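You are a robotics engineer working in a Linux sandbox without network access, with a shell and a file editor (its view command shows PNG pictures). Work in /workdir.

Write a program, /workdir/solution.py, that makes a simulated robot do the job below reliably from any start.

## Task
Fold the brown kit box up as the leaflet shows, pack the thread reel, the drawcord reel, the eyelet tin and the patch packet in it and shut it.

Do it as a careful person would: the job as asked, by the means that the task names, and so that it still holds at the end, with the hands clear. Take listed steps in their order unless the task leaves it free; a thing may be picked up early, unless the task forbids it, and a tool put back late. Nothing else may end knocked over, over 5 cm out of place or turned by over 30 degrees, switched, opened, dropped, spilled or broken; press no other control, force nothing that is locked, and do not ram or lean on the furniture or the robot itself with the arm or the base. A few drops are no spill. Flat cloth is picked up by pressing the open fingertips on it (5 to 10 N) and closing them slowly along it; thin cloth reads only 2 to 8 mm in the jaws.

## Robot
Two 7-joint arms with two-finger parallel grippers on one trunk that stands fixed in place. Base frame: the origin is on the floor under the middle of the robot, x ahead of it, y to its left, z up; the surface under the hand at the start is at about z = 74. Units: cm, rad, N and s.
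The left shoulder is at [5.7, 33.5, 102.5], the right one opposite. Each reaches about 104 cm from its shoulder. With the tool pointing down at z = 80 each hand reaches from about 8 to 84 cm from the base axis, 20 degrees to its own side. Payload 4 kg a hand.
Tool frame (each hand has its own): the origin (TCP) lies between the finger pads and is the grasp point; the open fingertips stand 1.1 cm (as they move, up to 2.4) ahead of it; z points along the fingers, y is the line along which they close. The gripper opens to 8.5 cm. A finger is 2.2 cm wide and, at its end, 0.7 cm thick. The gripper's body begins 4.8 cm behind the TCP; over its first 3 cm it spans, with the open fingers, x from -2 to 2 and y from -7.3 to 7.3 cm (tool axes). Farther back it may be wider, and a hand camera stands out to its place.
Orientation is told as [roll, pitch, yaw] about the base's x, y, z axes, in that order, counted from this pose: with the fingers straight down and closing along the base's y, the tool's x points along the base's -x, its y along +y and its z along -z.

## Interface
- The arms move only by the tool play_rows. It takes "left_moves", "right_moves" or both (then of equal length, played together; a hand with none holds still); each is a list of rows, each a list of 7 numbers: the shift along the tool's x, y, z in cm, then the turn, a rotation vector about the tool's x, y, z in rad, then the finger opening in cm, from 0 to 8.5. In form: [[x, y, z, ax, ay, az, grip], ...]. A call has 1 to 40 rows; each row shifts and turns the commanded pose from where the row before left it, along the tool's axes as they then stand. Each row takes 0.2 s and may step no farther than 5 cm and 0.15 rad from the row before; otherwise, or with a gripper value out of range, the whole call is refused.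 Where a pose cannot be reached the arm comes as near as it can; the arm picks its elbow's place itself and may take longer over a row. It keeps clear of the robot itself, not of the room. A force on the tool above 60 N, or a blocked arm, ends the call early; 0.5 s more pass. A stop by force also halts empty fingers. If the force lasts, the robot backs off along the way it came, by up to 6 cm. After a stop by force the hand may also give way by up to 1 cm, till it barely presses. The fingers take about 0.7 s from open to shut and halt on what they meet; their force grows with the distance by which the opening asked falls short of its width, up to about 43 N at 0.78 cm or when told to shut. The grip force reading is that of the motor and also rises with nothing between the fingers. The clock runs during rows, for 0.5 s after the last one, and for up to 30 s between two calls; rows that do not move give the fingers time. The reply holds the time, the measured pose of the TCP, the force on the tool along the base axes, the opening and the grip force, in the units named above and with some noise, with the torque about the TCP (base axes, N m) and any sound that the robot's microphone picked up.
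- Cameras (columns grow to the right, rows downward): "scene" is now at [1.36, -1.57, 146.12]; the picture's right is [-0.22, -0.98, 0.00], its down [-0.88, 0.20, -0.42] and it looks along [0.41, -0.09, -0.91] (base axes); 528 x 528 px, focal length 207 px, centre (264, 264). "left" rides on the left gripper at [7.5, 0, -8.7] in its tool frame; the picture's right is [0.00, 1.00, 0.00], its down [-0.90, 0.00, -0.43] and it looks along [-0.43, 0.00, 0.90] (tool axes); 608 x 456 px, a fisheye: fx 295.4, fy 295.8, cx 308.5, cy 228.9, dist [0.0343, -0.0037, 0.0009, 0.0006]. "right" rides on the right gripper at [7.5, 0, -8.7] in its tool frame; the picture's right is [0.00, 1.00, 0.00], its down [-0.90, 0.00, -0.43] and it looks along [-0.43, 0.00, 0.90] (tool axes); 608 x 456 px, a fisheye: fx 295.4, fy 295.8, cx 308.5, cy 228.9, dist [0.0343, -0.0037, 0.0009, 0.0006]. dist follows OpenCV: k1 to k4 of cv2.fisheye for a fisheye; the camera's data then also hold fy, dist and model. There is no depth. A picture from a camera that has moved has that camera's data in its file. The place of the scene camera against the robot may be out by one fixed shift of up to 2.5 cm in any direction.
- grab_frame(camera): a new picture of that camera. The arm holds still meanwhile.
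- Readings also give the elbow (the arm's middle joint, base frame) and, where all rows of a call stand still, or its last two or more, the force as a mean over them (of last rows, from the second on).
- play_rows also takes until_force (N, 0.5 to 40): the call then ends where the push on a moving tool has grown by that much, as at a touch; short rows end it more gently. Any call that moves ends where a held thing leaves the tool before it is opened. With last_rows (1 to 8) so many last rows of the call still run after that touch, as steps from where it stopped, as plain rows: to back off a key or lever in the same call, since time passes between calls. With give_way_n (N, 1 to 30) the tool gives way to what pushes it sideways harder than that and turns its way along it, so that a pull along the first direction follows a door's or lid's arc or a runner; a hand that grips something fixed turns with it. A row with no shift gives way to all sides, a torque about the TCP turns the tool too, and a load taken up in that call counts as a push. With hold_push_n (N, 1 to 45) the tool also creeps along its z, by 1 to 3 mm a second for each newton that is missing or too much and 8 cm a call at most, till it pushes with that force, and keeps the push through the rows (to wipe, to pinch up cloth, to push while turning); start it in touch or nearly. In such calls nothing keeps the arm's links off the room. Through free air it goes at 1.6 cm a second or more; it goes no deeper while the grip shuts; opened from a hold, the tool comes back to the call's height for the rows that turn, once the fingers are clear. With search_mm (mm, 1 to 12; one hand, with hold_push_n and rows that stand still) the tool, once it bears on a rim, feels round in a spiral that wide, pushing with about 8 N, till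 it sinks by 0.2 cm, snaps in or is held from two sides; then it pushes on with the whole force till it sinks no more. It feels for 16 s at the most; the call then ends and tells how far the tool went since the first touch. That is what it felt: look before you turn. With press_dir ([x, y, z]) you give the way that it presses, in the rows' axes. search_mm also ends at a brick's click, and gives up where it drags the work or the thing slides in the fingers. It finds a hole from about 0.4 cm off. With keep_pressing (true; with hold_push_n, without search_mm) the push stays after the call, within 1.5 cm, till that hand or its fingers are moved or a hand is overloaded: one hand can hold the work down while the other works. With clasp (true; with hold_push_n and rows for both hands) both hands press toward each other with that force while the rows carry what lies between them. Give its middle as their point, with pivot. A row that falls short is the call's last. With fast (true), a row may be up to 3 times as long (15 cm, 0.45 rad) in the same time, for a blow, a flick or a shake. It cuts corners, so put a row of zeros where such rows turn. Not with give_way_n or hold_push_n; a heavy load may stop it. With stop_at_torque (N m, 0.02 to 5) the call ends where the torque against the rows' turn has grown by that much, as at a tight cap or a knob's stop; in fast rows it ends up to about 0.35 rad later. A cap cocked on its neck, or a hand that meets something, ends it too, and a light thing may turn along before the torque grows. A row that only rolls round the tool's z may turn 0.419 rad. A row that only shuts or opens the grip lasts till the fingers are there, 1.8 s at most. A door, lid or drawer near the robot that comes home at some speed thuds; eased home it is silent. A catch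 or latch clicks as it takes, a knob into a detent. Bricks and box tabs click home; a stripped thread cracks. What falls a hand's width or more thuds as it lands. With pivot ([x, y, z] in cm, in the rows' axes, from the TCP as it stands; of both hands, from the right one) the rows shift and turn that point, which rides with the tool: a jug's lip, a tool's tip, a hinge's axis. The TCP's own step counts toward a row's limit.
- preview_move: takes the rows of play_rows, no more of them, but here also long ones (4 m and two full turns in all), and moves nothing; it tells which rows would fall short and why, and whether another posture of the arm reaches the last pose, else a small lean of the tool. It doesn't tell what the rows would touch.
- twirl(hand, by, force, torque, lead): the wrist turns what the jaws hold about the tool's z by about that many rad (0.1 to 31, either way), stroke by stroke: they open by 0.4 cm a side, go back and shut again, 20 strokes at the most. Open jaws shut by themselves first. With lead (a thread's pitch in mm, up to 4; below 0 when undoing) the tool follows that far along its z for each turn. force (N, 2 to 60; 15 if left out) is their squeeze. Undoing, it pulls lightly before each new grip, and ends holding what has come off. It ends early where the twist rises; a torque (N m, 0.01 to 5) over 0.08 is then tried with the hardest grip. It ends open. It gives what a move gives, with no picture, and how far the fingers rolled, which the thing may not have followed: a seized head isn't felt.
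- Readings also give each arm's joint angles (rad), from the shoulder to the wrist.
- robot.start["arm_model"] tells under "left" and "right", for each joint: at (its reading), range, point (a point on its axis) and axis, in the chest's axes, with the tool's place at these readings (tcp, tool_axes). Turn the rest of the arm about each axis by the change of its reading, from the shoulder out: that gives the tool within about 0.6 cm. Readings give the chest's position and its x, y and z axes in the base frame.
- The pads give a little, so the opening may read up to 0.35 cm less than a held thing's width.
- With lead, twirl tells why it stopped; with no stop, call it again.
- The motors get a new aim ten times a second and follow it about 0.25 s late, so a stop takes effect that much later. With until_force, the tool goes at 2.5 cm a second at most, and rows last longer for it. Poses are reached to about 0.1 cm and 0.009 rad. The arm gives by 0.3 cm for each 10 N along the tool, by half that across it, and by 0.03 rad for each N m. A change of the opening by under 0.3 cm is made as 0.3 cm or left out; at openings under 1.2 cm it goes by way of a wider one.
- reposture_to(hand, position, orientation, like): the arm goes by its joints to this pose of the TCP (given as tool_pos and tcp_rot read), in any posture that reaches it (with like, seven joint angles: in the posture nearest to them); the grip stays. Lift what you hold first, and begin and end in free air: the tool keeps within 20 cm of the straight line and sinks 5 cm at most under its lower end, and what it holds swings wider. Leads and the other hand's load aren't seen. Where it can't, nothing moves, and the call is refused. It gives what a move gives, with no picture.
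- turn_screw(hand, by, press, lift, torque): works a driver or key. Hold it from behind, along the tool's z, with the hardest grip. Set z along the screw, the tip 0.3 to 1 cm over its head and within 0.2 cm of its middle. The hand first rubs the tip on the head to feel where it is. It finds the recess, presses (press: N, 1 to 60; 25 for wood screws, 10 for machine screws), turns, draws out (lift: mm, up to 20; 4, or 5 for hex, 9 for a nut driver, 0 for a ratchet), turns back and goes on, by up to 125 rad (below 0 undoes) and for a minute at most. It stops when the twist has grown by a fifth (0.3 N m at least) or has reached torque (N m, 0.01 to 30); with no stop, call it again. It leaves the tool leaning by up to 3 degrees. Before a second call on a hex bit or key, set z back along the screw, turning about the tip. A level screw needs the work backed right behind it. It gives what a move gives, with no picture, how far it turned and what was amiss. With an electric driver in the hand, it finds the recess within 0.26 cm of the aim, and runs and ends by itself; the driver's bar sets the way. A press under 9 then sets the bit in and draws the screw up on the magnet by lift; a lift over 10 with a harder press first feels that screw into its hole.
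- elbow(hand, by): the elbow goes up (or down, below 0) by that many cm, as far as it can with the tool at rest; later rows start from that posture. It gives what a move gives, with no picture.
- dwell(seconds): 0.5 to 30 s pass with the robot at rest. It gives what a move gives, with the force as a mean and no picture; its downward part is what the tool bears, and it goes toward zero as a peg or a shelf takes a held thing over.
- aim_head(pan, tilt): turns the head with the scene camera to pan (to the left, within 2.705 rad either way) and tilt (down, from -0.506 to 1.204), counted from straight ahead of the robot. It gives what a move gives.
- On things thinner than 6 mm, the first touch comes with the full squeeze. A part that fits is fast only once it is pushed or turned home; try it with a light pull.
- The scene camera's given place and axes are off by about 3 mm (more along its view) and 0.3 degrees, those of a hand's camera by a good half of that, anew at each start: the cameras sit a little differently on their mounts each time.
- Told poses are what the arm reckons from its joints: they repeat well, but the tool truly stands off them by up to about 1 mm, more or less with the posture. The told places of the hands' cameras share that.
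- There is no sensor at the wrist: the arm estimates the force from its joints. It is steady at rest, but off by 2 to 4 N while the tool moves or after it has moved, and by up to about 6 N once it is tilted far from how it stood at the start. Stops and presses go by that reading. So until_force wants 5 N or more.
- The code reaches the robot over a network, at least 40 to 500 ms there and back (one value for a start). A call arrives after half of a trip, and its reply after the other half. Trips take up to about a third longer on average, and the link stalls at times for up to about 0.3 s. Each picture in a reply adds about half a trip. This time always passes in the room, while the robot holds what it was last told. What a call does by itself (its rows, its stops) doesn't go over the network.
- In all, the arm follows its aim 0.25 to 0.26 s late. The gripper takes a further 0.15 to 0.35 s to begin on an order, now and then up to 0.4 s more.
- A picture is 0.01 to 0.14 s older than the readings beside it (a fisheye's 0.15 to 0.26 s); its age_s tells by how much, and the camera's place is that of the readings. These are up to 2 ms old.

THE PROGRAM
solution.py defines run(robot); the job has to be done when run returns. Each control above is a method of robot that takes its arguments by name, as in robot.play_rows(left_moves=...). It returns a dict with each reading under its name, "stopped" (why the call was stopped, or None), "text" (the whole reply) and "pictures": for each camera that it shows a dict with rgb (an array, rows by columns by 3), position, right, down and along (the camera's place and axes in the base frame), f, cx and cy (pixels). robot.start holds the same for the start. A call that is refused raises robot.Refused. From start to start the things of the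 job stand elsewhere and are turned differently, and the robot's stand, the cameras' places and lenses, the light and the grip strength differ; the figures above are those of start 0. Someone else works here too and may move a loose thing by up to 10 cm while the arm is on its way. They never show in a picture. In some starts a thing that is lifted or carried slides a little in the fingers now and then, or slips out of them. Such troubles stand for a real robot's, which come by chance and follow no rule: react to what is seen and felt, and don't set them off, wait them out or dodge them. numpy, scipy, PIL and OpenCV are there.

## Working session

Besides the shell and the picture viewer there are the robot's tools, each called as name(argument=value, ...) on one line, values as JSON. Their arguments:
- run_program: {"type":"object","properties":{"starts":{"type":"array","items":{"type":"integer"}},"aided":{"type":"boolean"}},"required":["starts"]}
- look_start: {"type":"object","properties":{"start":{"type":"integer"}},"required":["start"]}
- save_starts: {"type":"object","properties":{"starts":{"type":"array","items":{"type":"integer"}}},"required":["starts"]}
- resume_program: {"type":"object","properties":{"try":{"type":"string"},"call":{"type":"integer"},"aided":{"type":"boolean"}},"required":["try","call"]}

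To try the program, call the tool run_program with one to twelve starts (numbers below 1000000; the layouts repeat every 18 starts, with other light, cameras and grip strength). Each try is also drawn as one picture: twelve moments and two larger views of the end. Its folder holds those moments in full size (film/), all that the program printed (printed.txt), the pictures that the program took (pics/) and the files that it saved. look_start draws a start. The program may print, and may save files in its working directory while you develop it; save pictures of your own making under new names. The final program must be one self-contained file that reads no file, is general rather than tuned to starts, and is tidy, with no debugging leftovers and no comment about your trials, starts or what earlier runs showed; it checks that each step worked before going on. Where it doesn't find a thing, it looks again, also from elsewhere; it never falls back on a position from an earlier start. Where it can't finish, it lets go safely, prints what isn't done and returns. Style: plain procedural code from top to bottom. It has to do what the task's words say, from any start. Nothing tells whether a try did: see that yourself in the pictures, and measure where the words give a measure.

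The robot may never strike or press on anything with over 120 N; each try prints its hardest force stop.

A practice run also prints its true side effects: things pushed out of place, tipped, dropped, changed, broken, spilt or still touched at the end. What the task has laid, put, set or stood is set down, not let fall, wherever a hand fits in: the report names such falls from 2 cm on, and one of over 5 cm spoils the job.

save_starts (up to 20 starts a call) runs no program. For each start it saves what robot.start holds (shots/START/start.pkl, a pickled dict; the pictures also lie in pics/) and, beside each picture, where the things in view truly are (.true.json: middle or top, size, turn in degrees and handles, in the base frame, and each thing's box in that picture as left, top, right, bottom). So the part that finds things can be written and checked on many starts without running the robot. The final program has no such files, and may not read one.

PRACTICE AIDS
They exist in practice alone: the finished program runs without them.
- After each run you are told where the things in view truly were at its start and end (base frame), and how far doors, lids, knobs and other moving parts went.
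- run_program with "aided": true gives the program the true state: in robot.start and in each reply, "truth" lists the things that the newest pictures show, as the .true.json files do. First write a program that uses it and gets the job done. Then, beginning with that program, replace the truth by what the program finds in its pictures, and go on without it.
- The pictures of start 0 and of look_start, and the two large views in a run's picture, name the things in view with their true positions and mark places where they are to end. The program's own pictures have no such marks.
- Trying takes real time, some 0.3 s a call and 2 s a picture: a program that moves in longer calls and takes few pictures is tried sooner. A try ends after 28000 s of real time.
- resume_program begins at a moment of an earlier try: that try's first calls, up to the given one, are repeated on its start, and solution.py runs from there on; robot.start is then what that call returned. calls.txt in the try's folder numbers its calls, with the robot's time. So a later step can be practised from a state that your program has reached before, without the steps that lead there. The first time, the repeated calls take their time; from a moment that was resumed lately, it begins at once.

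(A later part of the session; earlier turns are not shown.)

```bash
cd /workdir && ls -la . src dev && cat src/a_head.py src/c_move.py
```

```text
.:
total 72
drwxr-xr-x  9 agent agent  4096 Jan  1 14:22 .
drwxr-xr-x 22 root  root   4096 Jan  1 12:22 ..
drwxr-xr-x  2 agent agent  4096 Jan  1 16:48 __pycache__
drwxr-xr-x  2 agent agent  4096 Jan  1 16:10 dev
drwxr-xr-x  2 agent agent  4096 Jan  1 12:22 pics
drwxr-xr-x 20 agent agent  4096 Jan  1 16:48 runs
drwxr-xr-x 20 agent agent  4096 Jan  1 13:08 shots
-rw-r--r--  1 agent agent 32342 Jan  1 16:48 solution.py
drwxr-xr-x  2 agent agent  4096 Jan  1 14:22 src
drwxr-xr-x  3 agent agent  4096 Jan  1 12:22 start0

dev:
total 9324
drwxr-xr-x 2 agent agent    4096 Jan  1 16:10 .
drwxr-xr-x 9 agent agent    4096 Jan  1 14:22 ..
-rw-r--r-- 1 agent agent     105 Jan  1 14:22 build.sh
-rw-r--r-- 1 agent agent    1722 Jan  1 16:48 exp.py
-rw-r--r-- 1 agent agent    5432 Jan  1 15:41 hooks.py
-rw-r--r-- 1 agent agent     189 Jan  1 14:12 last.sh
-rw-r--r-- 1 agent agent    1594 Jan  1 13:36 lib0.py
-rw-r--r-- 1 agent agent    5122 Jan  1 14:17 lib1.py
-rw-r--r-- 1 agent agent 2425812 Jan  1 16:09 m0.png
-rw-r--r-- 1 agent agent 1825166 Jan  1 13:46 m1.png
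-rw-r--r-- 1 agent agent     357 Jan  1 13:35 mont.py
-rw-r--r-- 1 agent agent     767 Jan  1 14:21 offline.py
-rw-r--r-- 1 agent agent  845747 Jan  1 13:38 rect019.png
-rw-r--r-- 1 agent agent  890919 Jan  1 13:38 rect021.png
-rw-r--r-- 1 agent agent  756425 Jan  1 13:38 rect023.png
-rw-r--r-- 1 agent agent    1121 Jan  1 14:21 t1.py
-rw-r--r-- 1 agent agent     342 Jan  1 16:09 t2.py
-rw-r--r-- 1 agent agent     998 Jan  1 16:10 t3.py
-rw-r--r-- 1 agent agent 1196617 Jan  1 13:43 va.png
-rw-r--r-- 1 agent agent 1525092 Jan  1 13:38 vb.png
-rw-r--r-- 1 agent agent     794 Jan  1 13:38 vis.py

src:
total 40
drwxr-xr-x 2 agent agent 4096 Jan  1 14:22 .
drwxr-xr-x 9 agent agent 4096 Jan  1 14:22 ..
-rw-r--r-- 1 agent agent 2514 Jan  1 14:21 a_head.py
-rw-r--r-- 1 agent agent 7813 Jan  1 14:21 b_arm.py
-rw-r--r-- 1 agent agent 5865 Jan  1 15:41 c_move.py
-rw-r--r-- 1 agent agent 8996 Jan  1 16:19 f_fold.py
"""Fold the kit box up as its leaflet shows, pack the four sewing things in it and shut it.

Lengths are in cm, angles in degrees unless they are joint angles. The box frame has its origin on
the table under the middle of the box's floor, with Y toward the front wall and Z up.
"""
import cv2
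import numpy as np
from scipy.optimize import least_squares
from scipy.spatial.transform import Rotation

HANDS = ("left", "right")
UP = np.array([0.0, 0.0, 1.0])
TOOL_DOWN = np.diag([-1.0, 1.0, -1.0])

# What the program knows at the moment: the last readings, the aims of the hands, the things seen.
world = {}


class Failed(Exception):
    """A step could not be done."""


# ---------------------------------------------------------------------------- geometry

def turn(axis, degrees):
    return Rotation.from_rotvec(np.radians(degrees) * np.asarray(axis, float)).as_matrix()


def unit(v):
    return np.asarray(v, float) / np.linalg.norm(v, axis=-1, keepdims=True)


def cos(degrees):
    return np.cos(np.radians(degrees))


def sin(degrees):
    return np.sin(np.radians(degrees))


def box_axes(box=None):
    return turn(UP, (world["box"] if box is None else box)[2])


def from_box(points, box=None):
    """Box frame to base frame; a box pose is (x, y, yaw)."""
    box = world["box"] if box is None else box
    return np.asarray(points, float) @ box_axes(box).T + [box[0], box[1], world["table"]]


def to_box(points):
    return (np.asarray(points, float) - from_box([0, 0, 0])) @ box_axes()


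def attitude(camera_side, lean_x=0.0, lean_y=0.0):
    """Tool axes with the fingers down, the hand camera toward the given bearing, and the wrist
    leaning toward +X and +Y by the given angles."""
    return turn([1, 0, 0], -lean_y) @ turn([0, 1, 0], lean_x) @ turn(UP, camera_side - 180) @ TOOL_DOWN


def tip_reach(opening):
    """How far the fingertips stand ahead of the TCP."""
    return float(np.interp(opening, [0, 2, 4, 6, 7.3, 8.5], [2.43, 2.45, 2.28, 1.92, 1.55, 1.11]))


def tip_pose(point, axes, opening=0.0, spot=(0, 0, 0)):
    """The pose that puts a spot of the fingers (tool axes, from the middle of the tips) on a point.
    Point and axes are in the box frame; a pose is (TCP, tool axes, opening) in the base frame."""
    axes = box_axes() @ axes
    return from_box(point) - axes @ (np.asarray(spot, float) + UP * tip_reach(opening)), axes, opening


def shifted(pose, by, opening=None):
    return pose[0] + np.asarray(by, float), pose[1], pose[2] if opening is None else opening


# ---------------------------------------------------------------------------- moving

def call(control, **arguments):
    reply = getattr(world["robot"], control)(**arguments)
    if "left_tool_pos" in reply:
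        world["now"] = reply
    return reply


def measured(hand):
    now = world["now"]
    axes = Rotation.from_euler("xyz", now[hand + "_tcp_rot"]).as_matrix() @ TOOL_DOWN
    return np.array(now[hand + "_tool_pos"], float), axes, now[hand + "_opening"]


def aim(hand):
    return world["aim"][hand]


def aim_where_it_is(hand):
    world["aim"][hand] = measured(hand)[:2] + (aim(hand)[2],)


def force(hand):
    return np.array(world["now"][hand + "_force"], float)


def fingertips(hand):
    """The middle of the fingertips, in the box frame."""
    tcp, axes, opening = measured(hand)
    return to_box(tcp + axes[:, 2] * tip_reach(opening))


def move(hand, *poses, step=3.0, rest=0, **options):
    """Go through the poses in straight lines, then stand still for `rest` rows.
    True if a touch that was asked for ended the move."""
    rows, passed = [], []
    tcp, axes, _ = aim(hand)
    for goal, goal_axes, opening in poses:
        spin = Rotation.from_matrix(axes.T @ goal_axes).as_rotvec()
        count = int(np.ceil(max(np.linalg.norm(goal - tcp) / step, np.linalg.norm(spin) / 0.12, 1e-3)))
        stride = (goal - tcp) / count
        for _ in range(count):
            rows.append([float(v) for v in (*(axes.T @ stride), *(spin / count), opening)])
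            tcp, axes = tcp + stride, axes @ Rotation.from_rotvec(spin / count).as_matrix()
            passed.append((tcp, axes, opening))
    rows += [[0.0] * 6 + rows[-1][6:]] * rest
    passed += passed[-1:] * rest
    for first in range(0, len(rows), 40):
        reply = call("play_rows", **{hand + "_moves": rows[first:first + 40]}, **options)
        world["aim"][hand] = passed[:first + 40][-1]
        if reply["stopped"] or "hold_push_n" in options or "out of reach" in reply["text"]:
            aim_where_it_is(hand)
        if reply["stopped"] and "as much as was asked" in reply["stopped"]:
            return True
        if reply["stopped"]:
            raise Failed(f"the {hand} hand was stopped: {reply['stopped']}")
        if "out of reach" in reply["text"]:
            raise Failed(f"the {hand} hand could not reach its place")
    return False


def set_opening(hand, opening):
    if abs(aim(hand)[2] - opening) > 0.01:
        move(hand, shifted(aim(hand), 0, opening), rest=2)


def rise(hand, height):
    """Go straight up until the fingertips are this high over the table, as far as the arm reaches."""
    missing = height - fingertips(hand)[2]
    if missing > 0.5:
        move(hand, shifted(aim(hand), UP * missing), step=4.0)
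        aim_where_it_is(hand)


def sweep_gap(hand, start, end, opening):
    """The least gap to the table's things, the room and the other arm while the joints go from start to end."""
    q = start + np.linspace(0, 1, 14)[:, None] * (end - start)
    middles, radii = arm_balls(hand, q, opening)
    beside, sizes = arm_balls(other(hand), joints(other(hand))[None], aim(other(hand))[2])
    gaps = np.minimum(room_gap(middles, radii), ball_gap(middles, radii, beside[0], sizes))
    gaps = np.minimum(gaps, (middles[..., 2] - radii).min(1) - world["table"] - 5.5)
    if "lid" in world:
        gaps = np.minimum(gaps, ball_gap(middles, radii, world["lid"], np.full(len(world["lid"]), 1.5)))
    return gaps.min() - min(0.0, gaps[0] - 1.5, gaps[-1] - 1.5)


def home_pose(hand):
    side = 1 if hand == "left" else -1
    return np.array([42.0, 40.0 * side, world["table"] + 34.0]), attitude(0.0), 0.0


def travel(hand, pose, q):
    """Go through free air to a pose, in the posture q, by a detour if the direct way is too tight."""
    opening = min(aim(hand)[2], pose[2])
    set_opening(hand, opening)
    start, ways = joints(hand), [[]]
    if sweep_gap(hand, start, q, opening) < 1.4:
        here = measured(hand)
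        for via in (shifted(here, 12 * UP), shifted(pose, 12 * UP), shifted(here, 24 * UP), shifted(pose, 24 * UP), home_pose(hand)):
            found, missed = inverse(hand, via[0][None], via[1][None], np.zeros(1))
            found = (found[0] + np.pi) % (2 * np.pi) - np.pi
            if missed[0] < 0.3 and (np.abs(found) < np.abs(world["arms"][hand]["range"]).max(1) - 0.05).all():
                ways.append([(via, found)])
        ways += [a + b for a in ways[1:] for b in ways[1:] if a is not b]

    def merit(way):
        stops = [start] + [stop[1] for stop in way] + [q]
        return min(1.4, *(sweep_gap(hand, a, b, opening) for a, b in zip(stops, stops[1:]))) - 0.1 * len(way)

    for via, like in max(ways, key=merit) + [(pose, q)]:
        reply = call("reposture_to", hand=hand, position=via[0].tolist(), like=like.tolist(),
                     orientation=Rotation.from_matrix(via[1] @ TOOL_DOWN).as_euler("xyz").tolist())
        world["aim"][hand] = (via[0], via[1], opening)
        if reply["stopped"]:
            aim_where_it_is(hand)
            raise Failed(f"the {hand} arm was stopped: {reply['stopped']}")
    set_opening(hand, pose[2])


def park(hand):
    """Take the hand up and out to its own side."""
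    rise(hand, 12.0)
    pose = home_pose(hand)
    if np.linalg.norm(measured(hand)[0] - pose[0]) > 3:
        travel(hand, pose, best_way(hand, [[pose]])[1])


def press_down(hand, newtons, brace=(0, 0, 0)):
    """Press down, a little slanted toward `brace` (box frame), and keep the push on until this hand is moved.
    The arm is twice as stiff along the tool as across it, which the direction allows for."""
    push = newtons * (0.18 * box_axes() @ brace - UP) @ aim(hand)[1]
    direction = unit(push * [1, 1, 0.55])
    move(hand, aim(hand), rest=6, hold_push_n=float(push @ direction), keep_pressing=True, press_dir=direction.tolist())
```

```bash
cd /workdir && cat src/b_arm.py src/f_fold.py dev/hooks.py dev/exp.py
```

```text
# ---------------------------------------------------------------------------- model of the arms

def other(hand):
    return HANDS[hand == "left"]


def joints(hand):
    return np.array(world["now"][hand + "_joint angles"], float)


def forward(hand, q):
    """For each row of joint angles: the joints' points and axes, the TCP and the tool axes."""
    model = world["arms"][hand]
    axes, shift = np.tile(world["chest axes"], (len(q), 1, 1)), np.tile(world["chest"], (len(q), 1))
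    points, directions = [], []
    for j in range(7):
        point = axes @ model["point"][j] + shift
        direction = axes @ unit(model["axis"][j])
        step = Rotation.from_rotvec(direction * (q[:, j:j + 1] - model["at"][j])).as_matrix()
        axes, shift = step @ axes, np.einsum("nij,nj->ni", step, shift - point) + point
        points.append(point)
        directions.append(direction)
    tool_axes = axes @ np.array(model["tool_axes"]).T
    return np.stack(points, 1), np.stack(directions, 1), axes @ model["tcp"] + shift, tool_axes


def inverse(hand, tcp, axes, swing, q=None):
    """Joint angles for each pose, with the elbow up and swung sideways by `swing` cm.
    Also tells by how much each pose is missed."""
    shoulder = forward(hand, joints(hand)[None])[0][0, 1]
    reach = tcp - 31.0 * axes[:, :, 2] - shoulder
    sideways = unit(np.cross(UP, reach))
    if q is None:
        q = np.tile([0.0, 0.4, 0.0, 1.6, 0.0, 1.1, 0.0], (len(tcp), 1))
        for j, now, wanted in ((0, lambda f: f[0][:, 5] - shoulder, reach), (6, lambda f: f[3][:, :, 0], axes[:, :, 0])):
            found = forward(hand, q)
            axis, start = found[1][:, j], now(found)
            start = start - axis * (start * axis).sum(1, keepdims=True)
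            q[:, j] += np.arctan2((np.cross(start, wanted) * axis).sum(1), (start * wanted).sum(1))
    for _ in range(25):
        points, directions, got, got_axes = forward(hand, q)
        error = np.hstack([tcp - got, 25 * Rotation.from_matrix(axes @ got_axes.transpose(0, 2, 1)).as_rotvec(),
                           0.3 * (swing - ((points[:, 3] - shoulder) * sideways).sum(1))[:, None]])
        if np.abs(error).max() < 0.02:
            break
        elbow = (np.cross(directions, points[:, 3:4] - points) * sideways[:, None]).sum(2) * (np.arange(7) < 3)
        slope = np.concatenate([np.cross(directions, got[:, None] - points), 25 * directions, 0.3 * elbow[..., None]], 2)
        step = np.linalg.solve(slope @ slope.transpose(0, 2, 1) + 2.0 * np.eye(7), slope @ error[..., None])[..., 0]
        q = q + step * np.minimum(1, 0.4 / (np.abs(step).max(1, keepdims=True) + 1e-9))
    return q, np.linalg.norm(error[:, :6], axis=1)


def hand_balls(opening):
    """Balls (x, y, z, radius in the tool frame) that cover the gripper and its cameras."""
    half, tip = opening / 2, tip_reach(opening)
    balls = [[0, 0, -7.5, 3.0], [0, 0, -12.5, 4.4], [0, 0, -17.5, 4.4], [-3.8, 0, -10.1, 2.8], [7.9, 0, -9.7, 2.4],
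             [5, 0, -11.3, 1.5], [6, 0, -16, 2.7], [6, 3, -16, 2.5], [6, -3, -16, 2.5]]
    for side in (1, -1):
        balls += [[0, side * (half + 0.4), tip - 0.9, 1.2], [0, side * (half + 0.5), tip - 2.7, 1.3],
                  [0, side * (half + 1.6), tip - 5.0, 1.9], [0, side * (3.6 + 0.6 * half), tip - 7.0, 2.0],
                  [0, side * (5.0 + 0.35 * half), -6.3 - 0.45 * half, 2.0]]
    return np.array(balls, float)


def arm_balls(hand, q, opening):
    """For each row of joint angles, the middles of the balls that cover arm and hand; and their radii."""
    points, _, tcp, axes = forward(hand, q)
    local = hand_balls(opening)
    middles, radii = [tcp[:, None] + local[:, :3] @ axes.transpose(0, 2, 1)], [local[:, 3]]
    for a, b, sizes in ((0, 1, [6.5, 6.5]), (1, 3, [8.5, 7.5, 6.5, 6.5, 6.5, 7.5, 8.5]),
                        (3, 5, [8.5, 7.0, 6.0, 6.0, 6.5, 7.5]), (5, 6, [7.5, 6.0, 5.0])):
        share = np.linspace(0, 1 if b < 6 else 0.6, len(sizes))[None, :, None]
        middles.append(points[:, a:a + 1] * (1 - share) + points[:, b:b + 1] * share)
        radii.append(sizes)
    return np.concatenate(middles, 1), np.concatenate(radii)


def room_gap(middles, radii):
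    """The least gap between the balls and the leaflet, the robot's mast or the things on the table."""
    gaps = [np.hypot(middles[..., 0] + 3, middles[..., 1]) - 9.0 - radii]
    if "leaflet" in world:
        foot, axes, size = world["leaflet"]
        local = (middles - foot) @ axes
        gaps.append(np.linalg.norm(local - np.clip(local, size[0], size[1]), axis=-1) - radii)
    for place in world.get("standing", []):
        gaps.append(np.linalg.norm(middles - place, axis=-1) - 2.0 - radii)
    return np.min(gaps, axis=(0, -1))


def postures(hand, options):
    """Work out each option, a list of poses, with several swings of the elbow. Gives, for each such
    way, the option's number, the joint angles at its first pose, the balls that it sweeps with their
    radii, and its margin in cm to the ends of the joints and to the room."""
    swings = np.array([0.0, 12.0, -12.0])
    index, swing = np.repeat(np.arange(len(options)), len(swings)), np.tile(swings, len(options))
    limits = np.array(world["arms"][hand]["range"])
    limits[3, 0] = 0.45
    q, first, margin, swept, sizes = None, None, np.full(len(index), 9.0), [], []
    for k in range(len(options[0])):
        tcp, axes = (np.array([options[i][k][part] for i in index]) for part in (0, 1))
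        q, missed = inverse(hand, tcp, axes, swing, q)
        if first is None:
            first = q = (q + np.pi) % (2 * np.pi) - np.pi
        middles, radii = arm_balls(hand, q, options[0][k][2])
        to_limit = 15 * np.minimum(q - limits[:, 0], limits[:, 1] - q).min(1)
        margin = np.min([margin, to_limit, room_gap(middles, radii), np.where(missed > 0.3, -missed, 9.0)], axis=0)
        swept.append(middles)
        sizes.append(radii)
    return index, first, np.concatenate(swept, 1), np.concatenate(sizes), margin - 0.02 * np.abs(swing)


def ball_gap(middles, radii, other_middles, other_radii):
    """The least gap between each set of balls and one other set."""
    squares = (middles ** 2).sum(-1)[..., None] + (other_middles ** 2).sum(-1) - 2 * middles @ other_middles.T
    return (np.sqrt(np.maximum(squares, 0)) - radii[:, None] - other_radii).min((-1, -2))


def best_way(hand, options, enough=3.0):
    """The option with the most room beside the other arm as it stands; among those with enough
    room the earliest. Gives its number, its first joint angles and its margin."""
    index, q, middles, radii, margin = postures(hand, options)
    beside, sizes = arm_balls(other(hand), joints(other(hand))[None], world["aim"][other(hand)][2])
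    margin = np.minimum(margin, ball_gap(middles, radii, beside[0], sizes))
    best = np.argmax(np.minimum(margin, enough) + 0.01 * margin - 0.3 * index / len(options))
    return index[best], q[best], margin[best]


def best_pair(hand, options, other_options, enough=3.0):
    """Like best_way, for the options of one hand together with those of the other."""
    ways = postures(hand, options), postures(other(hand), other_options)
    merit = [np.minimum(w[4], enough) - 0.3 * w[0] / (w[0].max() + 1) for w in ways]
    mine, theirs = (np.argsort(-m)[:40] for m in merit)
    best = None
    for j in theirs:
        gap = ball_gap(ways[0][2][mine], ways[0][3], ways[1][2][j], ways[1][3])
        margin = np.minimum(np.minimum(ways[0][4][mine], ways[1][4][j]), gap)
        score = np.minimum(margin, enough) + 0.01 * margin + 0.5 * (merit[0][mine] + merit[1][j])
        i = np.argmax(score)
        if best is None or score[i] > best[0]:
            best = score[i], (ways[0][0][mine[i]], ways[0][1][mine[i]]), (ways[1][0][j], ways[1][1][j]), margin[i]
    return best[1:]


# ---------------------------------------------------------------------------- folding

X, Y = np.eye(3)[:2]
SHUT_FINGERS = np.array([[x, y * side, z] for x in (-1.1, 1.1) for side in (-1, 1)
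                         for y, z in ((0.55, 0), (1.25, -0.6), (1.25, -3.0))])


def line(start, end):
    return list(np.linspace(start, end, 11))


def outward(hand):
    """The sign of Y on this hand's side of the box."""
    return 1 if hand == "left" else -1


def holding_options(hand, spots):
    """Ways to set the shut fingers on the card at one of the spots, leaning toward the hand's own side."""
    leans = [(0, 25), (0, 15), (0, 35), (20, 15), (-20, 15), (20, 25), (-20, 25), (20, 35), (-20, 35), (0, 45), (-20, 45), (20, 45)]
    all_axes = [attitude(side, lean_x, lean_y * outward(hand)) for lean_x, lean_y in leans for side in (0, 90, 180, 270)]
    balls, card = hand_balls(0.0), np.reshape(world.get("card", [0, 0, -50]), (-1, 3))

    def is_clear(spot, axes):
        middles = (balls[:, :3] - UP * tip_reach(0)) @ axes.T + [*spot, 0.4]
        return ball_gap(middles, balls[:, 3], card, np.zeros(len(card))) > 0.2

    return [[tip_pose([*spot, z], axes) for z in (12.0, 1.3)] for spot in spots for axes in all_axes if is_clear(spot, axes)]


def take_places(hand, options, spots, newtons, brace=(0, 0, 0)):
    """The other hand holds the card down at one of the spots, and this one goes to the first pose of
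    the option that has the most room beside it. Gives that option's number."""
    holder, holds = other(hand), holding_options(other(hand), spots)
    (number, q), (hold, hold_q), margin = best_pair(hand, options, holds)
    print('margin', margin, number, hold)
    if margin < 0:
        raise Failed("there is no room for both hands at the box")
    for each in HANDS:
        rise(each, 12.0)
    if sweep_gap(holder, joints(holder), hold_q, 0.0) < 1.4 or \
            ball_gap(*arm_balls(holder, hold_q[None], 0.0), *[a.squeeze() for a in arm_balls(hand, joints(hand)[None], aim(hand)[2])]) < 3:
        park(hand)
    travel(holder, holds[hold][0], hold_q)
    move(holder, holds[hold][1])
    press_down(holder, newtons, brace)
    travel(hand, options[number][0], q)
    return number


def on_face(crease, flat, first, angle, radius, axes):
    """The pose in which the shut fingers lie against a flap's outer face, `radius` from its crease.
    Unfolded, the flap points along `flat`; it swings toward `first` and stands at `angle`."""
    normal = flat * sin(angle) - first * cos(angle)
    depth = 0.15 - (SHUT_FINGERS @ axes.T @ normal).min()
    return tip_pose(crease + radius * (flat * cos(angle) + first * sin(angle)) + depth * normal, axes)


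def on_edge(crease, flat, length, angle, axes):
    """The pose in which the back of the upright fingers lies against the edge of a rising flap."""
    return tip_pose(crease + flat * (length * cos(angle) + 1.3) + UP * max(0.15, length * sin(angle) - 2.6), axes)


def scoop(hand, crease, flat, length, axes, squeeze, top=48):
    """Lift a flat flap by its edge: the fingertips, on the table, press against the edge and go up along its arc."""
    def at(out, z):
        return tip_pose(crease * [1, 1, 0] + flat * (out + 0.55) + UP * z, axes)

    move(hand, at(length + 0.8, 3.0), at(length + 0.8, 0.6))
    move(hand, at(length + 0.8, -0.4), step=0.2, until_force=5)
    floor = aim(hand)[0][2] - at(0, 0)[0][2] - 0.05
    move(hand, at(length + 0.8, floor), at(length - squeeze, floor), step=0.5, rest=2)
    arc = [at((length - squeeze) * cos(a), (length - squeeze / 2) * sin(a) + floor) for a in np.linspace(0, top, 13)[1:]]
    for k in range(0, 12, 4): move(hand, *arc[k:k+4], rest=2)
    move(hand, at(length + 1.0, length * sin(top)), step=1.5)


def hold(seconds):
    while seconds > 0:
        call("dwell", seconds=min(30, seconds))
        seconds -= 30


def fold_side(sign, squeezes=(1.3, 1.6, 1.9), overbend=168.0, seconds=6):
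    """Raise a side wall and bend it past upright, so that it springs back to about upright."""
    hand, flat = "left" if sign < 0 else "right", sign * X
    choices = [(flat * 7.65 + Y * y * outward(hand) + 0.15 * UP, attitude(side)) for y in (1, 3, 5) for side in (90, 270)]
    options = [[shifted(on_edge(c, flat, 5.1, 0, a), 12 * UP), on_edge(c, flat, 5.1, 0, a), on_face(c, flat, UP, overbend, 3.4, a)] for c, a in choices]
    crease, axes = choices[take_places(hand, options, [(-sign * x, y * outward(hand)) for y in (0, -2) for x in (0, 1.5, 3)], 40, flat)]
    for squeeze in squeezes:
        look()
        scoop(hand, crease, flat, 5.1, axes, squeeze)
        if angle_of("left side" if sign > 0 else "right side") > 8:
            break
    else:
        raise Failed("a side wall could not be lifted")
    move(hand, *[on_edge(crease, flat, 5.1, a, axes) for a in range(0, 90, 10)],
         *[on_face(crease, flat, UP, a, 3.4, axes) for a in np.linspace(90, overbend, 9)], step=1.0, rest=2)
    hold(seconds)
    move(hand, *[on_face(crease, flat, UP, a, 3.4, axes) for a in np.linspace(overbend, 60, 7)], step=1.5)
    world.setdefault("card", []).extend(line([sign * 7.8, -13.5, 5.1], [sign * 7.8, 13.5, 5.1]))


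def fold_ears(end, overbend=162.0, seconds=4):
    """Swing both ears at one end of the box in, past square."""
    hand = "left" if end > 0 else "right"

    def path(sign, axes, angles):
        return [on_face(np.array([sign * 7.9, end * 7.82, 2.3]), end * Y, -sign * X, a, 3.7, axes) for a in angles]

    choices = [attitude(side) for side in (0, 90, 180, 270)]
    options = [[shifted(path(-1, a, [-45])[0], 9 * UP), *path(-1, a, (-45, 100, overbend)), *path(1, a, (-45, 100, overbend))] for a in choices]
    axes = choices[take_places(hand, options, [(0, -end * y) for y in (4, 2, 0)], 15)]
    for sign in (-1, 1):
        look()
        start = path(sign, axes, [-45])[0]
        move(hand, shifted(start, 6 * UP), start)
        move(hand, *path(sign, axes, np.linspace(-45, overbend, 16)), step=1.2, rest=2)
        hold(seconds)
        move(hand, *path(sign, axes, np.linspace(overbend, 65, 8)), step=1.5)
        rise(hand, 8.5)
        if end < 0:
            print('before nudge', dev_state(True))
            nudge = [on_face(np.array([sign * 7.65, -5.5, 0.15]), sign * X, UP, a, 3.4, axes) for a in (60, 97)]
            move(hand, shifted(nudge[0], 6.5 * UP), nudge[0])
            move(hand, nudge[1], step=0.7, rest=2)
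            move(hand, nudge[0], shifted(nudge[0], 6.5 * UP), step=2.0)
    world["card"] += line([-7.8, end * 7.4, 5.7], [7.8, end * 7.4, 5.7])


def fold_front(squeezes=(1.3, 1.6, 1.9)):
    """Raise the front wall and roll the inner wall over the ears, down until its tabs click into the floor."""
    hand, crease = "left", np.array([0, 8.15, 0.15])

    def rolled(angle, axes):
        hinge = crease + 5.1 * UP + 0.7 * (UP * cos(angle / 2) - Y * sin(angle / 2))
        return on_face(hinge, UP, -Y, angle, 3.3, turn(X, -np.interp(angle, [0, 60, 120, 175], [0, 20, 20, 0])) @ axes)

    choices = [attitude(side) for side in (0, 180)]
    options = [[shifted(on_edge(crease, Y, 10.55, 0, a), 12 * UP), on_edge(crease, Y, 10.55, 0, a), rolled(100, a), rolled(150, a), rolled(180, a)] for a in choices]
    axes = choices[take_places(hand, options, [(0, -y) for y in (4, 3, 2)], 40, Y)]
    for squeeze in squeezes:
        look()
        scoop(hand, crease + 5.2 * Y, Y, 5.35, axes, squeeze, 54)
        if angle_of("front wall") + angle_of("wall top") + angle_of("inner wall") > 8:
            break
    else:
        raise Failed("the front wall could not be lifted")
    for a in (0, 30, 60): move(hand, *[on_edge(crease, Y, 10.55, b, axes) for b in (a, a + 10, a + 20, a + 30)], step=1.5, rest=2)
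    for a in range(15, 196, 15):
        move(hand, rolled(a, axes), step=1.0, rest=2)
        if np.linalg.norm(force(hand)) > 25: raise Failed('jam')
    hold(2)
    move(hand, rolled(150, axes), step=1.0)
    rise(hand, 9)


def raise_back(squeezes=(0.3, 0.6, 1.0)):
    """Raise the back wall, with the lid on it, until it meets the ears."""
    hand, crease, length = "right", np.array([0, -8.15, 0.15]), 24.65
    choices = [attitude(side) for side in (0, 180)]
    options = [[shifted(on_edge(crease, -Y, length, 0, a), 12 * UP), *[on_edge(crease, -Y, length, b, a) for b in (0, 50, 100)]] for a in choices]
    axes = choices[take_places(hand, options, [(0, y) for y in (3, 2, 1)], 20)]
    for squeeze in squeezes:
        look()
        scoop(hand, crease, -Y, length, axes, squeeze, 36)
        if angle_of("back wall") + angle_of("lid") + angle_of("lid flap") > 8:
            break
    else:
        raise Failed("the lid could not be lifted")
    move(hand, shifted(on_edge(crease, -Y, length, 0, axes), -box_axes() @ Y))
    for a in (0, 35, 70): move(hand, *[on_edge(crease, -Y, length, b, axes) for b in np.linspace(a, a + 35, 8)], step=2.0, rest=2)
    hold(8)
    move(hand, *[on_edge(crease, -Y, length, b, axes) for b in np.linspace(105, 35, 12)], step=3.0)

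# ======== dev hooks
import json, time, traceback
np.set_printoptions(precision=2, suppress=True, linewidth=200)
DEV = {'T': {}, 'n': 0, 'fresh': set(), 'quiet': False}
SH={'right side':'Rs','left side':'Ls','right front ear':'Rfe','left front ear':'Lfe','right back ear':'Rbe','left back ear':'Lbe','front wall':'FW','wall top':'WT','inner wall':'IW','back wall':'BW','lid':'Lid','right lid wing':'Rw','left lid wing':'Lw','lid flap':'Fl'}
def dev_take(r):
    if 'truth' in r:
        DEV['fresh']=set()
        for t in r['truth']: DEV['T'][t['name']]=t; DEV['fresh'].add(t['name'])
def dev_state(full=False):
    s=''; last=DEV.setdefault('ang',{})
    for n,k in SH.items():
        t=DEV['T'].get('brown kit box '+n)
        if t and (full or abs(t['now']-last.get(k,0))>0.7) and 'brown kit box '+n in DEV['fresh']: s+=f" {k}={t['now']:.0f}"; last[k]=t['now']
    b=DEV['T'].get('brown kit box')
    if b:
        v=np.array([*b['centre'],b['yaw']%360-180,b.get('tilt',0)])
        if full or np.abs(v-DEV.get('bv',0)).max()>0.11: s+=f" box={v}"; DEV['bv']=v
    return s
_call=call
def call(control, **a):
    t0=time.time()
    try: r=_call(control, **a)
    except Exception as e:
        DEV['n']+=1; print('#',DEV['n'],control,'RAISED',str(e)[:300]); raise
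    DEV['n']+=1; dev_take(r)
    if DEV['quiet']: return r
    import sys
    f=sys._getframe(1); names=[]
    while f and f.f_code.co_name not in('run','_run'):
        if f.f_code.co_name not in('move','<lambda>'): names.append(f.f_code.co_name+(':%d'%f.f_lineno if len(names)==0 else ''))
        f=f.f_back
    h=a.get('hand') or ('left' if 'left_moves' in a else 'right' if 'right_moves' in a else None)
    s=f"#{DEV['n']} {'<'.join(names[:2])} "
    if h and 'box' in world and 'left_tool_pos' in r:
        s+=f"{h[0]}{np.round(fingertips(h),2)} F{np.round(force(h)@box_axes(),0)} w{r[h+'_opening']:.1f}"
        if control=='reposture_to': s+=f" dq{np.abs(joints(h)-a['like']).max():.2f}"
    else: s+=control
    s+=dev_state()
    if r['stopped']: s+=' touch' if 'as much as was asked' in r['stopped'] else ' STOP '+r['stopped'][:150]
    for k in r:
        if k in('stopped','text','time','truth','pictures','arm_model') or k.startswith(('chest','head','left_','right_','stop')) or 'allow a turn' in k: continue
        s+=f' [{k}: {r[k]}]'
    print(s)
    return r
def true_box():
    b=DEV['T']['brown kit box']; yaw=b['yaw']%360-180
    P=[(DEV['T']['brown kit box '+n]['pivot'],p) for n,p in (('front wall',(0,8.15)),('back wall',(0,-8.15)),('left side',(7.65,0)),('right side',(-7.65,0))) if 'brown kit box '+n in DEV['fresh']]+[(b['centre'],(0,0))]
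    A=np.array([p[0][:2] for p in P]); B=np.array([p[1] for p in P],float)
    ax=[DEV['T']['brown kit box '+n]['axis'] for n in ('front wall',) if 'brown kit box '+n in DEV['fresh']]
    if len(P)>=4:
        a=A-A.mean(0); c=B-B.mean(0); y2=np.degrees(np.arctan2((c[:,0]*a[:,1]-c[:,1]*a[:,0]).sum(),(a*c).sum())); yaw=0.5*yaw+0.5*y2
    R=turn(UP,yaw)[:2,:2]
    return np.array([*(A-B@R.T).mean(0),yaw])
def dev_init(robot,n0=0):
    s=robot.start; DEV['n']=n0; dev_take(s)
    arms=s.get('arm_model') or ARMS0
    world.update({'robot':robot,'now':s,'arms':arms,'chest':np.array(s.get('chest position',[0,0,102.48])),'chest axes':np.array(s.get('chest axes',np.eye(3))).T,'table':74.0})
    world['aim']={h:measured(h)[:2]+(float(np.clip(round(s[h+'_opening'],1),0,8.5)),) for h in HANDS}
    if 'brown kit box' in DEV['T']: world['box']=true_box()
def true_leaflet(c,yaw):
    ax=turn(UP,yaw+90)@np.stack([[0,1,0],[sin(30),0,cos(30)],[cos(30),0,-sin(30)]],1)
    world['leaflet']=(np.array([c[0],c[1],74.])+turn(UP,yaw+90)@[-9.65,0,0],ax,np.array([[-21,0,0],[21,30.5,1.]]))
def snap(cam): return call('grab_frame',camera=cam)['pictures'][cam]
ARMS0={'left': {'at': [-0.04224, 0.55816, -0.63827, 1.43833, 0.33859, 1.25559, 2.51345], 'range': [[-3.05433, 3.05433], [-2.19911, 2.19911], [-3.05433, 3.05433], [0.03491, 2.53073], [-3.05433, 3.05433], [-2.04204, 2.04204], [-3.05433, 3.05433]], 'point': [[6.0, 33.0, -12.84], [5.98, 33.54, 0.0], [17.08, 34.65, 17.84], [27.92, 34.59, 35.89], [43.66, 22.42, 29.64], [51.8, 16.49, 26.36], [51.79, 16.48, 9.61]], 'axis': [[0.0, 0.0, -1.0], [-0.0423, 0.9991, 0.0], [0.5292, 0.0224, 0.8482], [0.4709, 0.8238, -0.3156], [0.7695, -0.5585, -0.3097], [0.5875, 0.8093, 0.0002], [0.0004, -0.0001, -1.0]], 'slides': [False, False, False, False, False, False, False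], 'tcp': [51.8, 16.48, -4.59], 'tool_axes': [[-1.0, -0.0003, -0.0004], [-0.0003, 1.0, -0.0001], [0.0004, -0.0001, -1.0]]}, 'right': {'at': [-0.28152, 0.53739, -0.96237, 1.35263, 0.43546, 1.46957, 2.48727], 'range': [[-3.05433, 3.05433], [-2.19911, 2.19911], [-3.05433, 3.05433], [0.03491, 2.53073], [-3.05433, 3.05433], [-2.04204, 2.04204], [-3.05433, 3.05433]], 'point': [[6.0, -33.0, -12.84], [5.85, -33.52, 0.0], [16.02, -37.12, 18.07], [26.03, -39.64, 36.41], [42.16, -26.54, 34.6], [50.51, -20.11, 33.55], [50.52, -20.08, 16.8]], 'axis': [[0.0, 0.0, 1.0], [0.2778, 0.9606, 0.0], [-0.4917, 0.1422, -0.8591], [-0.5183, 0.7449, 0.42], [-0.7895, -0.6056, 0.0997], [-0.6086, 0.7935, 0.0003], [-0.0009, -0.0011, 1.0]], 'slides': [False, False, False, False, False, False, False], 'tcp': [50.53, -20.06, 2.6], 'tool_axes': [[-1.0, 0.0001, -0.0009], [0.0001, 1.0, 0.0011], [0.0009, 0.0011, -1.0]]}}
def look(): world['box']=true_box()
def angle_of(n): return DEV['T']['brown kit box '+n]['now']
def rim():
    world['card']=line([-7.8,-8,5.1],[-7.8,8,5.1])+line([7.8,-8,5.1],[7.8,8,5.1])+line([-7.8,7.4,5.7],[7.8,7.4,5.7])+line([-7.8,-7.4,5.7],[7.8,-7.4,5.7])
def run(robot):
    dev_init(robot,80)
    true_leaflet([77,-20],-98); rim()
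    hand, crease = "left", np.array([0, 8.15, 0.15])
    axes=attitude(0) if (box_axes().T@aim(hand)[1])[0,0]>0 else attitude(180)
    s=-np.sign(axes[1,1])
    def rolled(angle):
        hinge = crease + 5.1 * UP + 0.7 * (UP * cos(angle / 2) - Y * sin(angle / 2))
        ax=turn(X, -np.interp(angle, [0, 60, 120, 175], [0, 12, 12, 0])) @ axes
        opening=float(np.interp(angle,[15,60],[0,6]))
        shape=SHUT_FINGERS*[1,1,1]; shape[:,1]=s*np.maximum(0,s*shape[:,1])
        normal = UP * sin(angle) + Y * cos(angle)
        depth = 0.15 - (shape @ ax.T @ normal).min()
        return tip_pose(hinge + 3.3 * (UP * cos(angle) - Y * sin(angle)) + depth * normal, ax, opening, (0,s*opening/2,0))
    scoop(hand, crease + 5.2 * Y, Y, 5.35, axes, 1.2, 48)
    move(hand, *[on_edge(crease, Y, 10.55, b, axes) for b in range(0,91,10)], step=1.5, rest=2)
    for a in range(15, 166, 30):
        move(hand, rolled(a), rolled(a+15), step=0.6, rest=2)
    look()
    move(hand, *[tip_pose([0,7.6+w/2,2.0],axes,w) for w in (6,5,4,3,2,1.2)], step=0.3, rest=3)
    move(hand, tip_pose([0,7.8,2.0],axes,0.0), rest=5)
    for z in (1.6,1.2,0.8,0.4,0.0):
        move(hand, tip_pose([0,7.8,z],axes,0.0), step=0.2, rest=3)
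        print(world['now']['left_grasp_force'])
        if np.linalg.norm(force(hand))>40: break
    move(hand, tip_pose([0,7.8,1.0],axes,2.0), rest=4)
    move(hand, tip_pose([0,7.8,1.0],axes,4.0), rest=4)
    rise(hand,10)
    snap('left'); print(dev_state(True))
```

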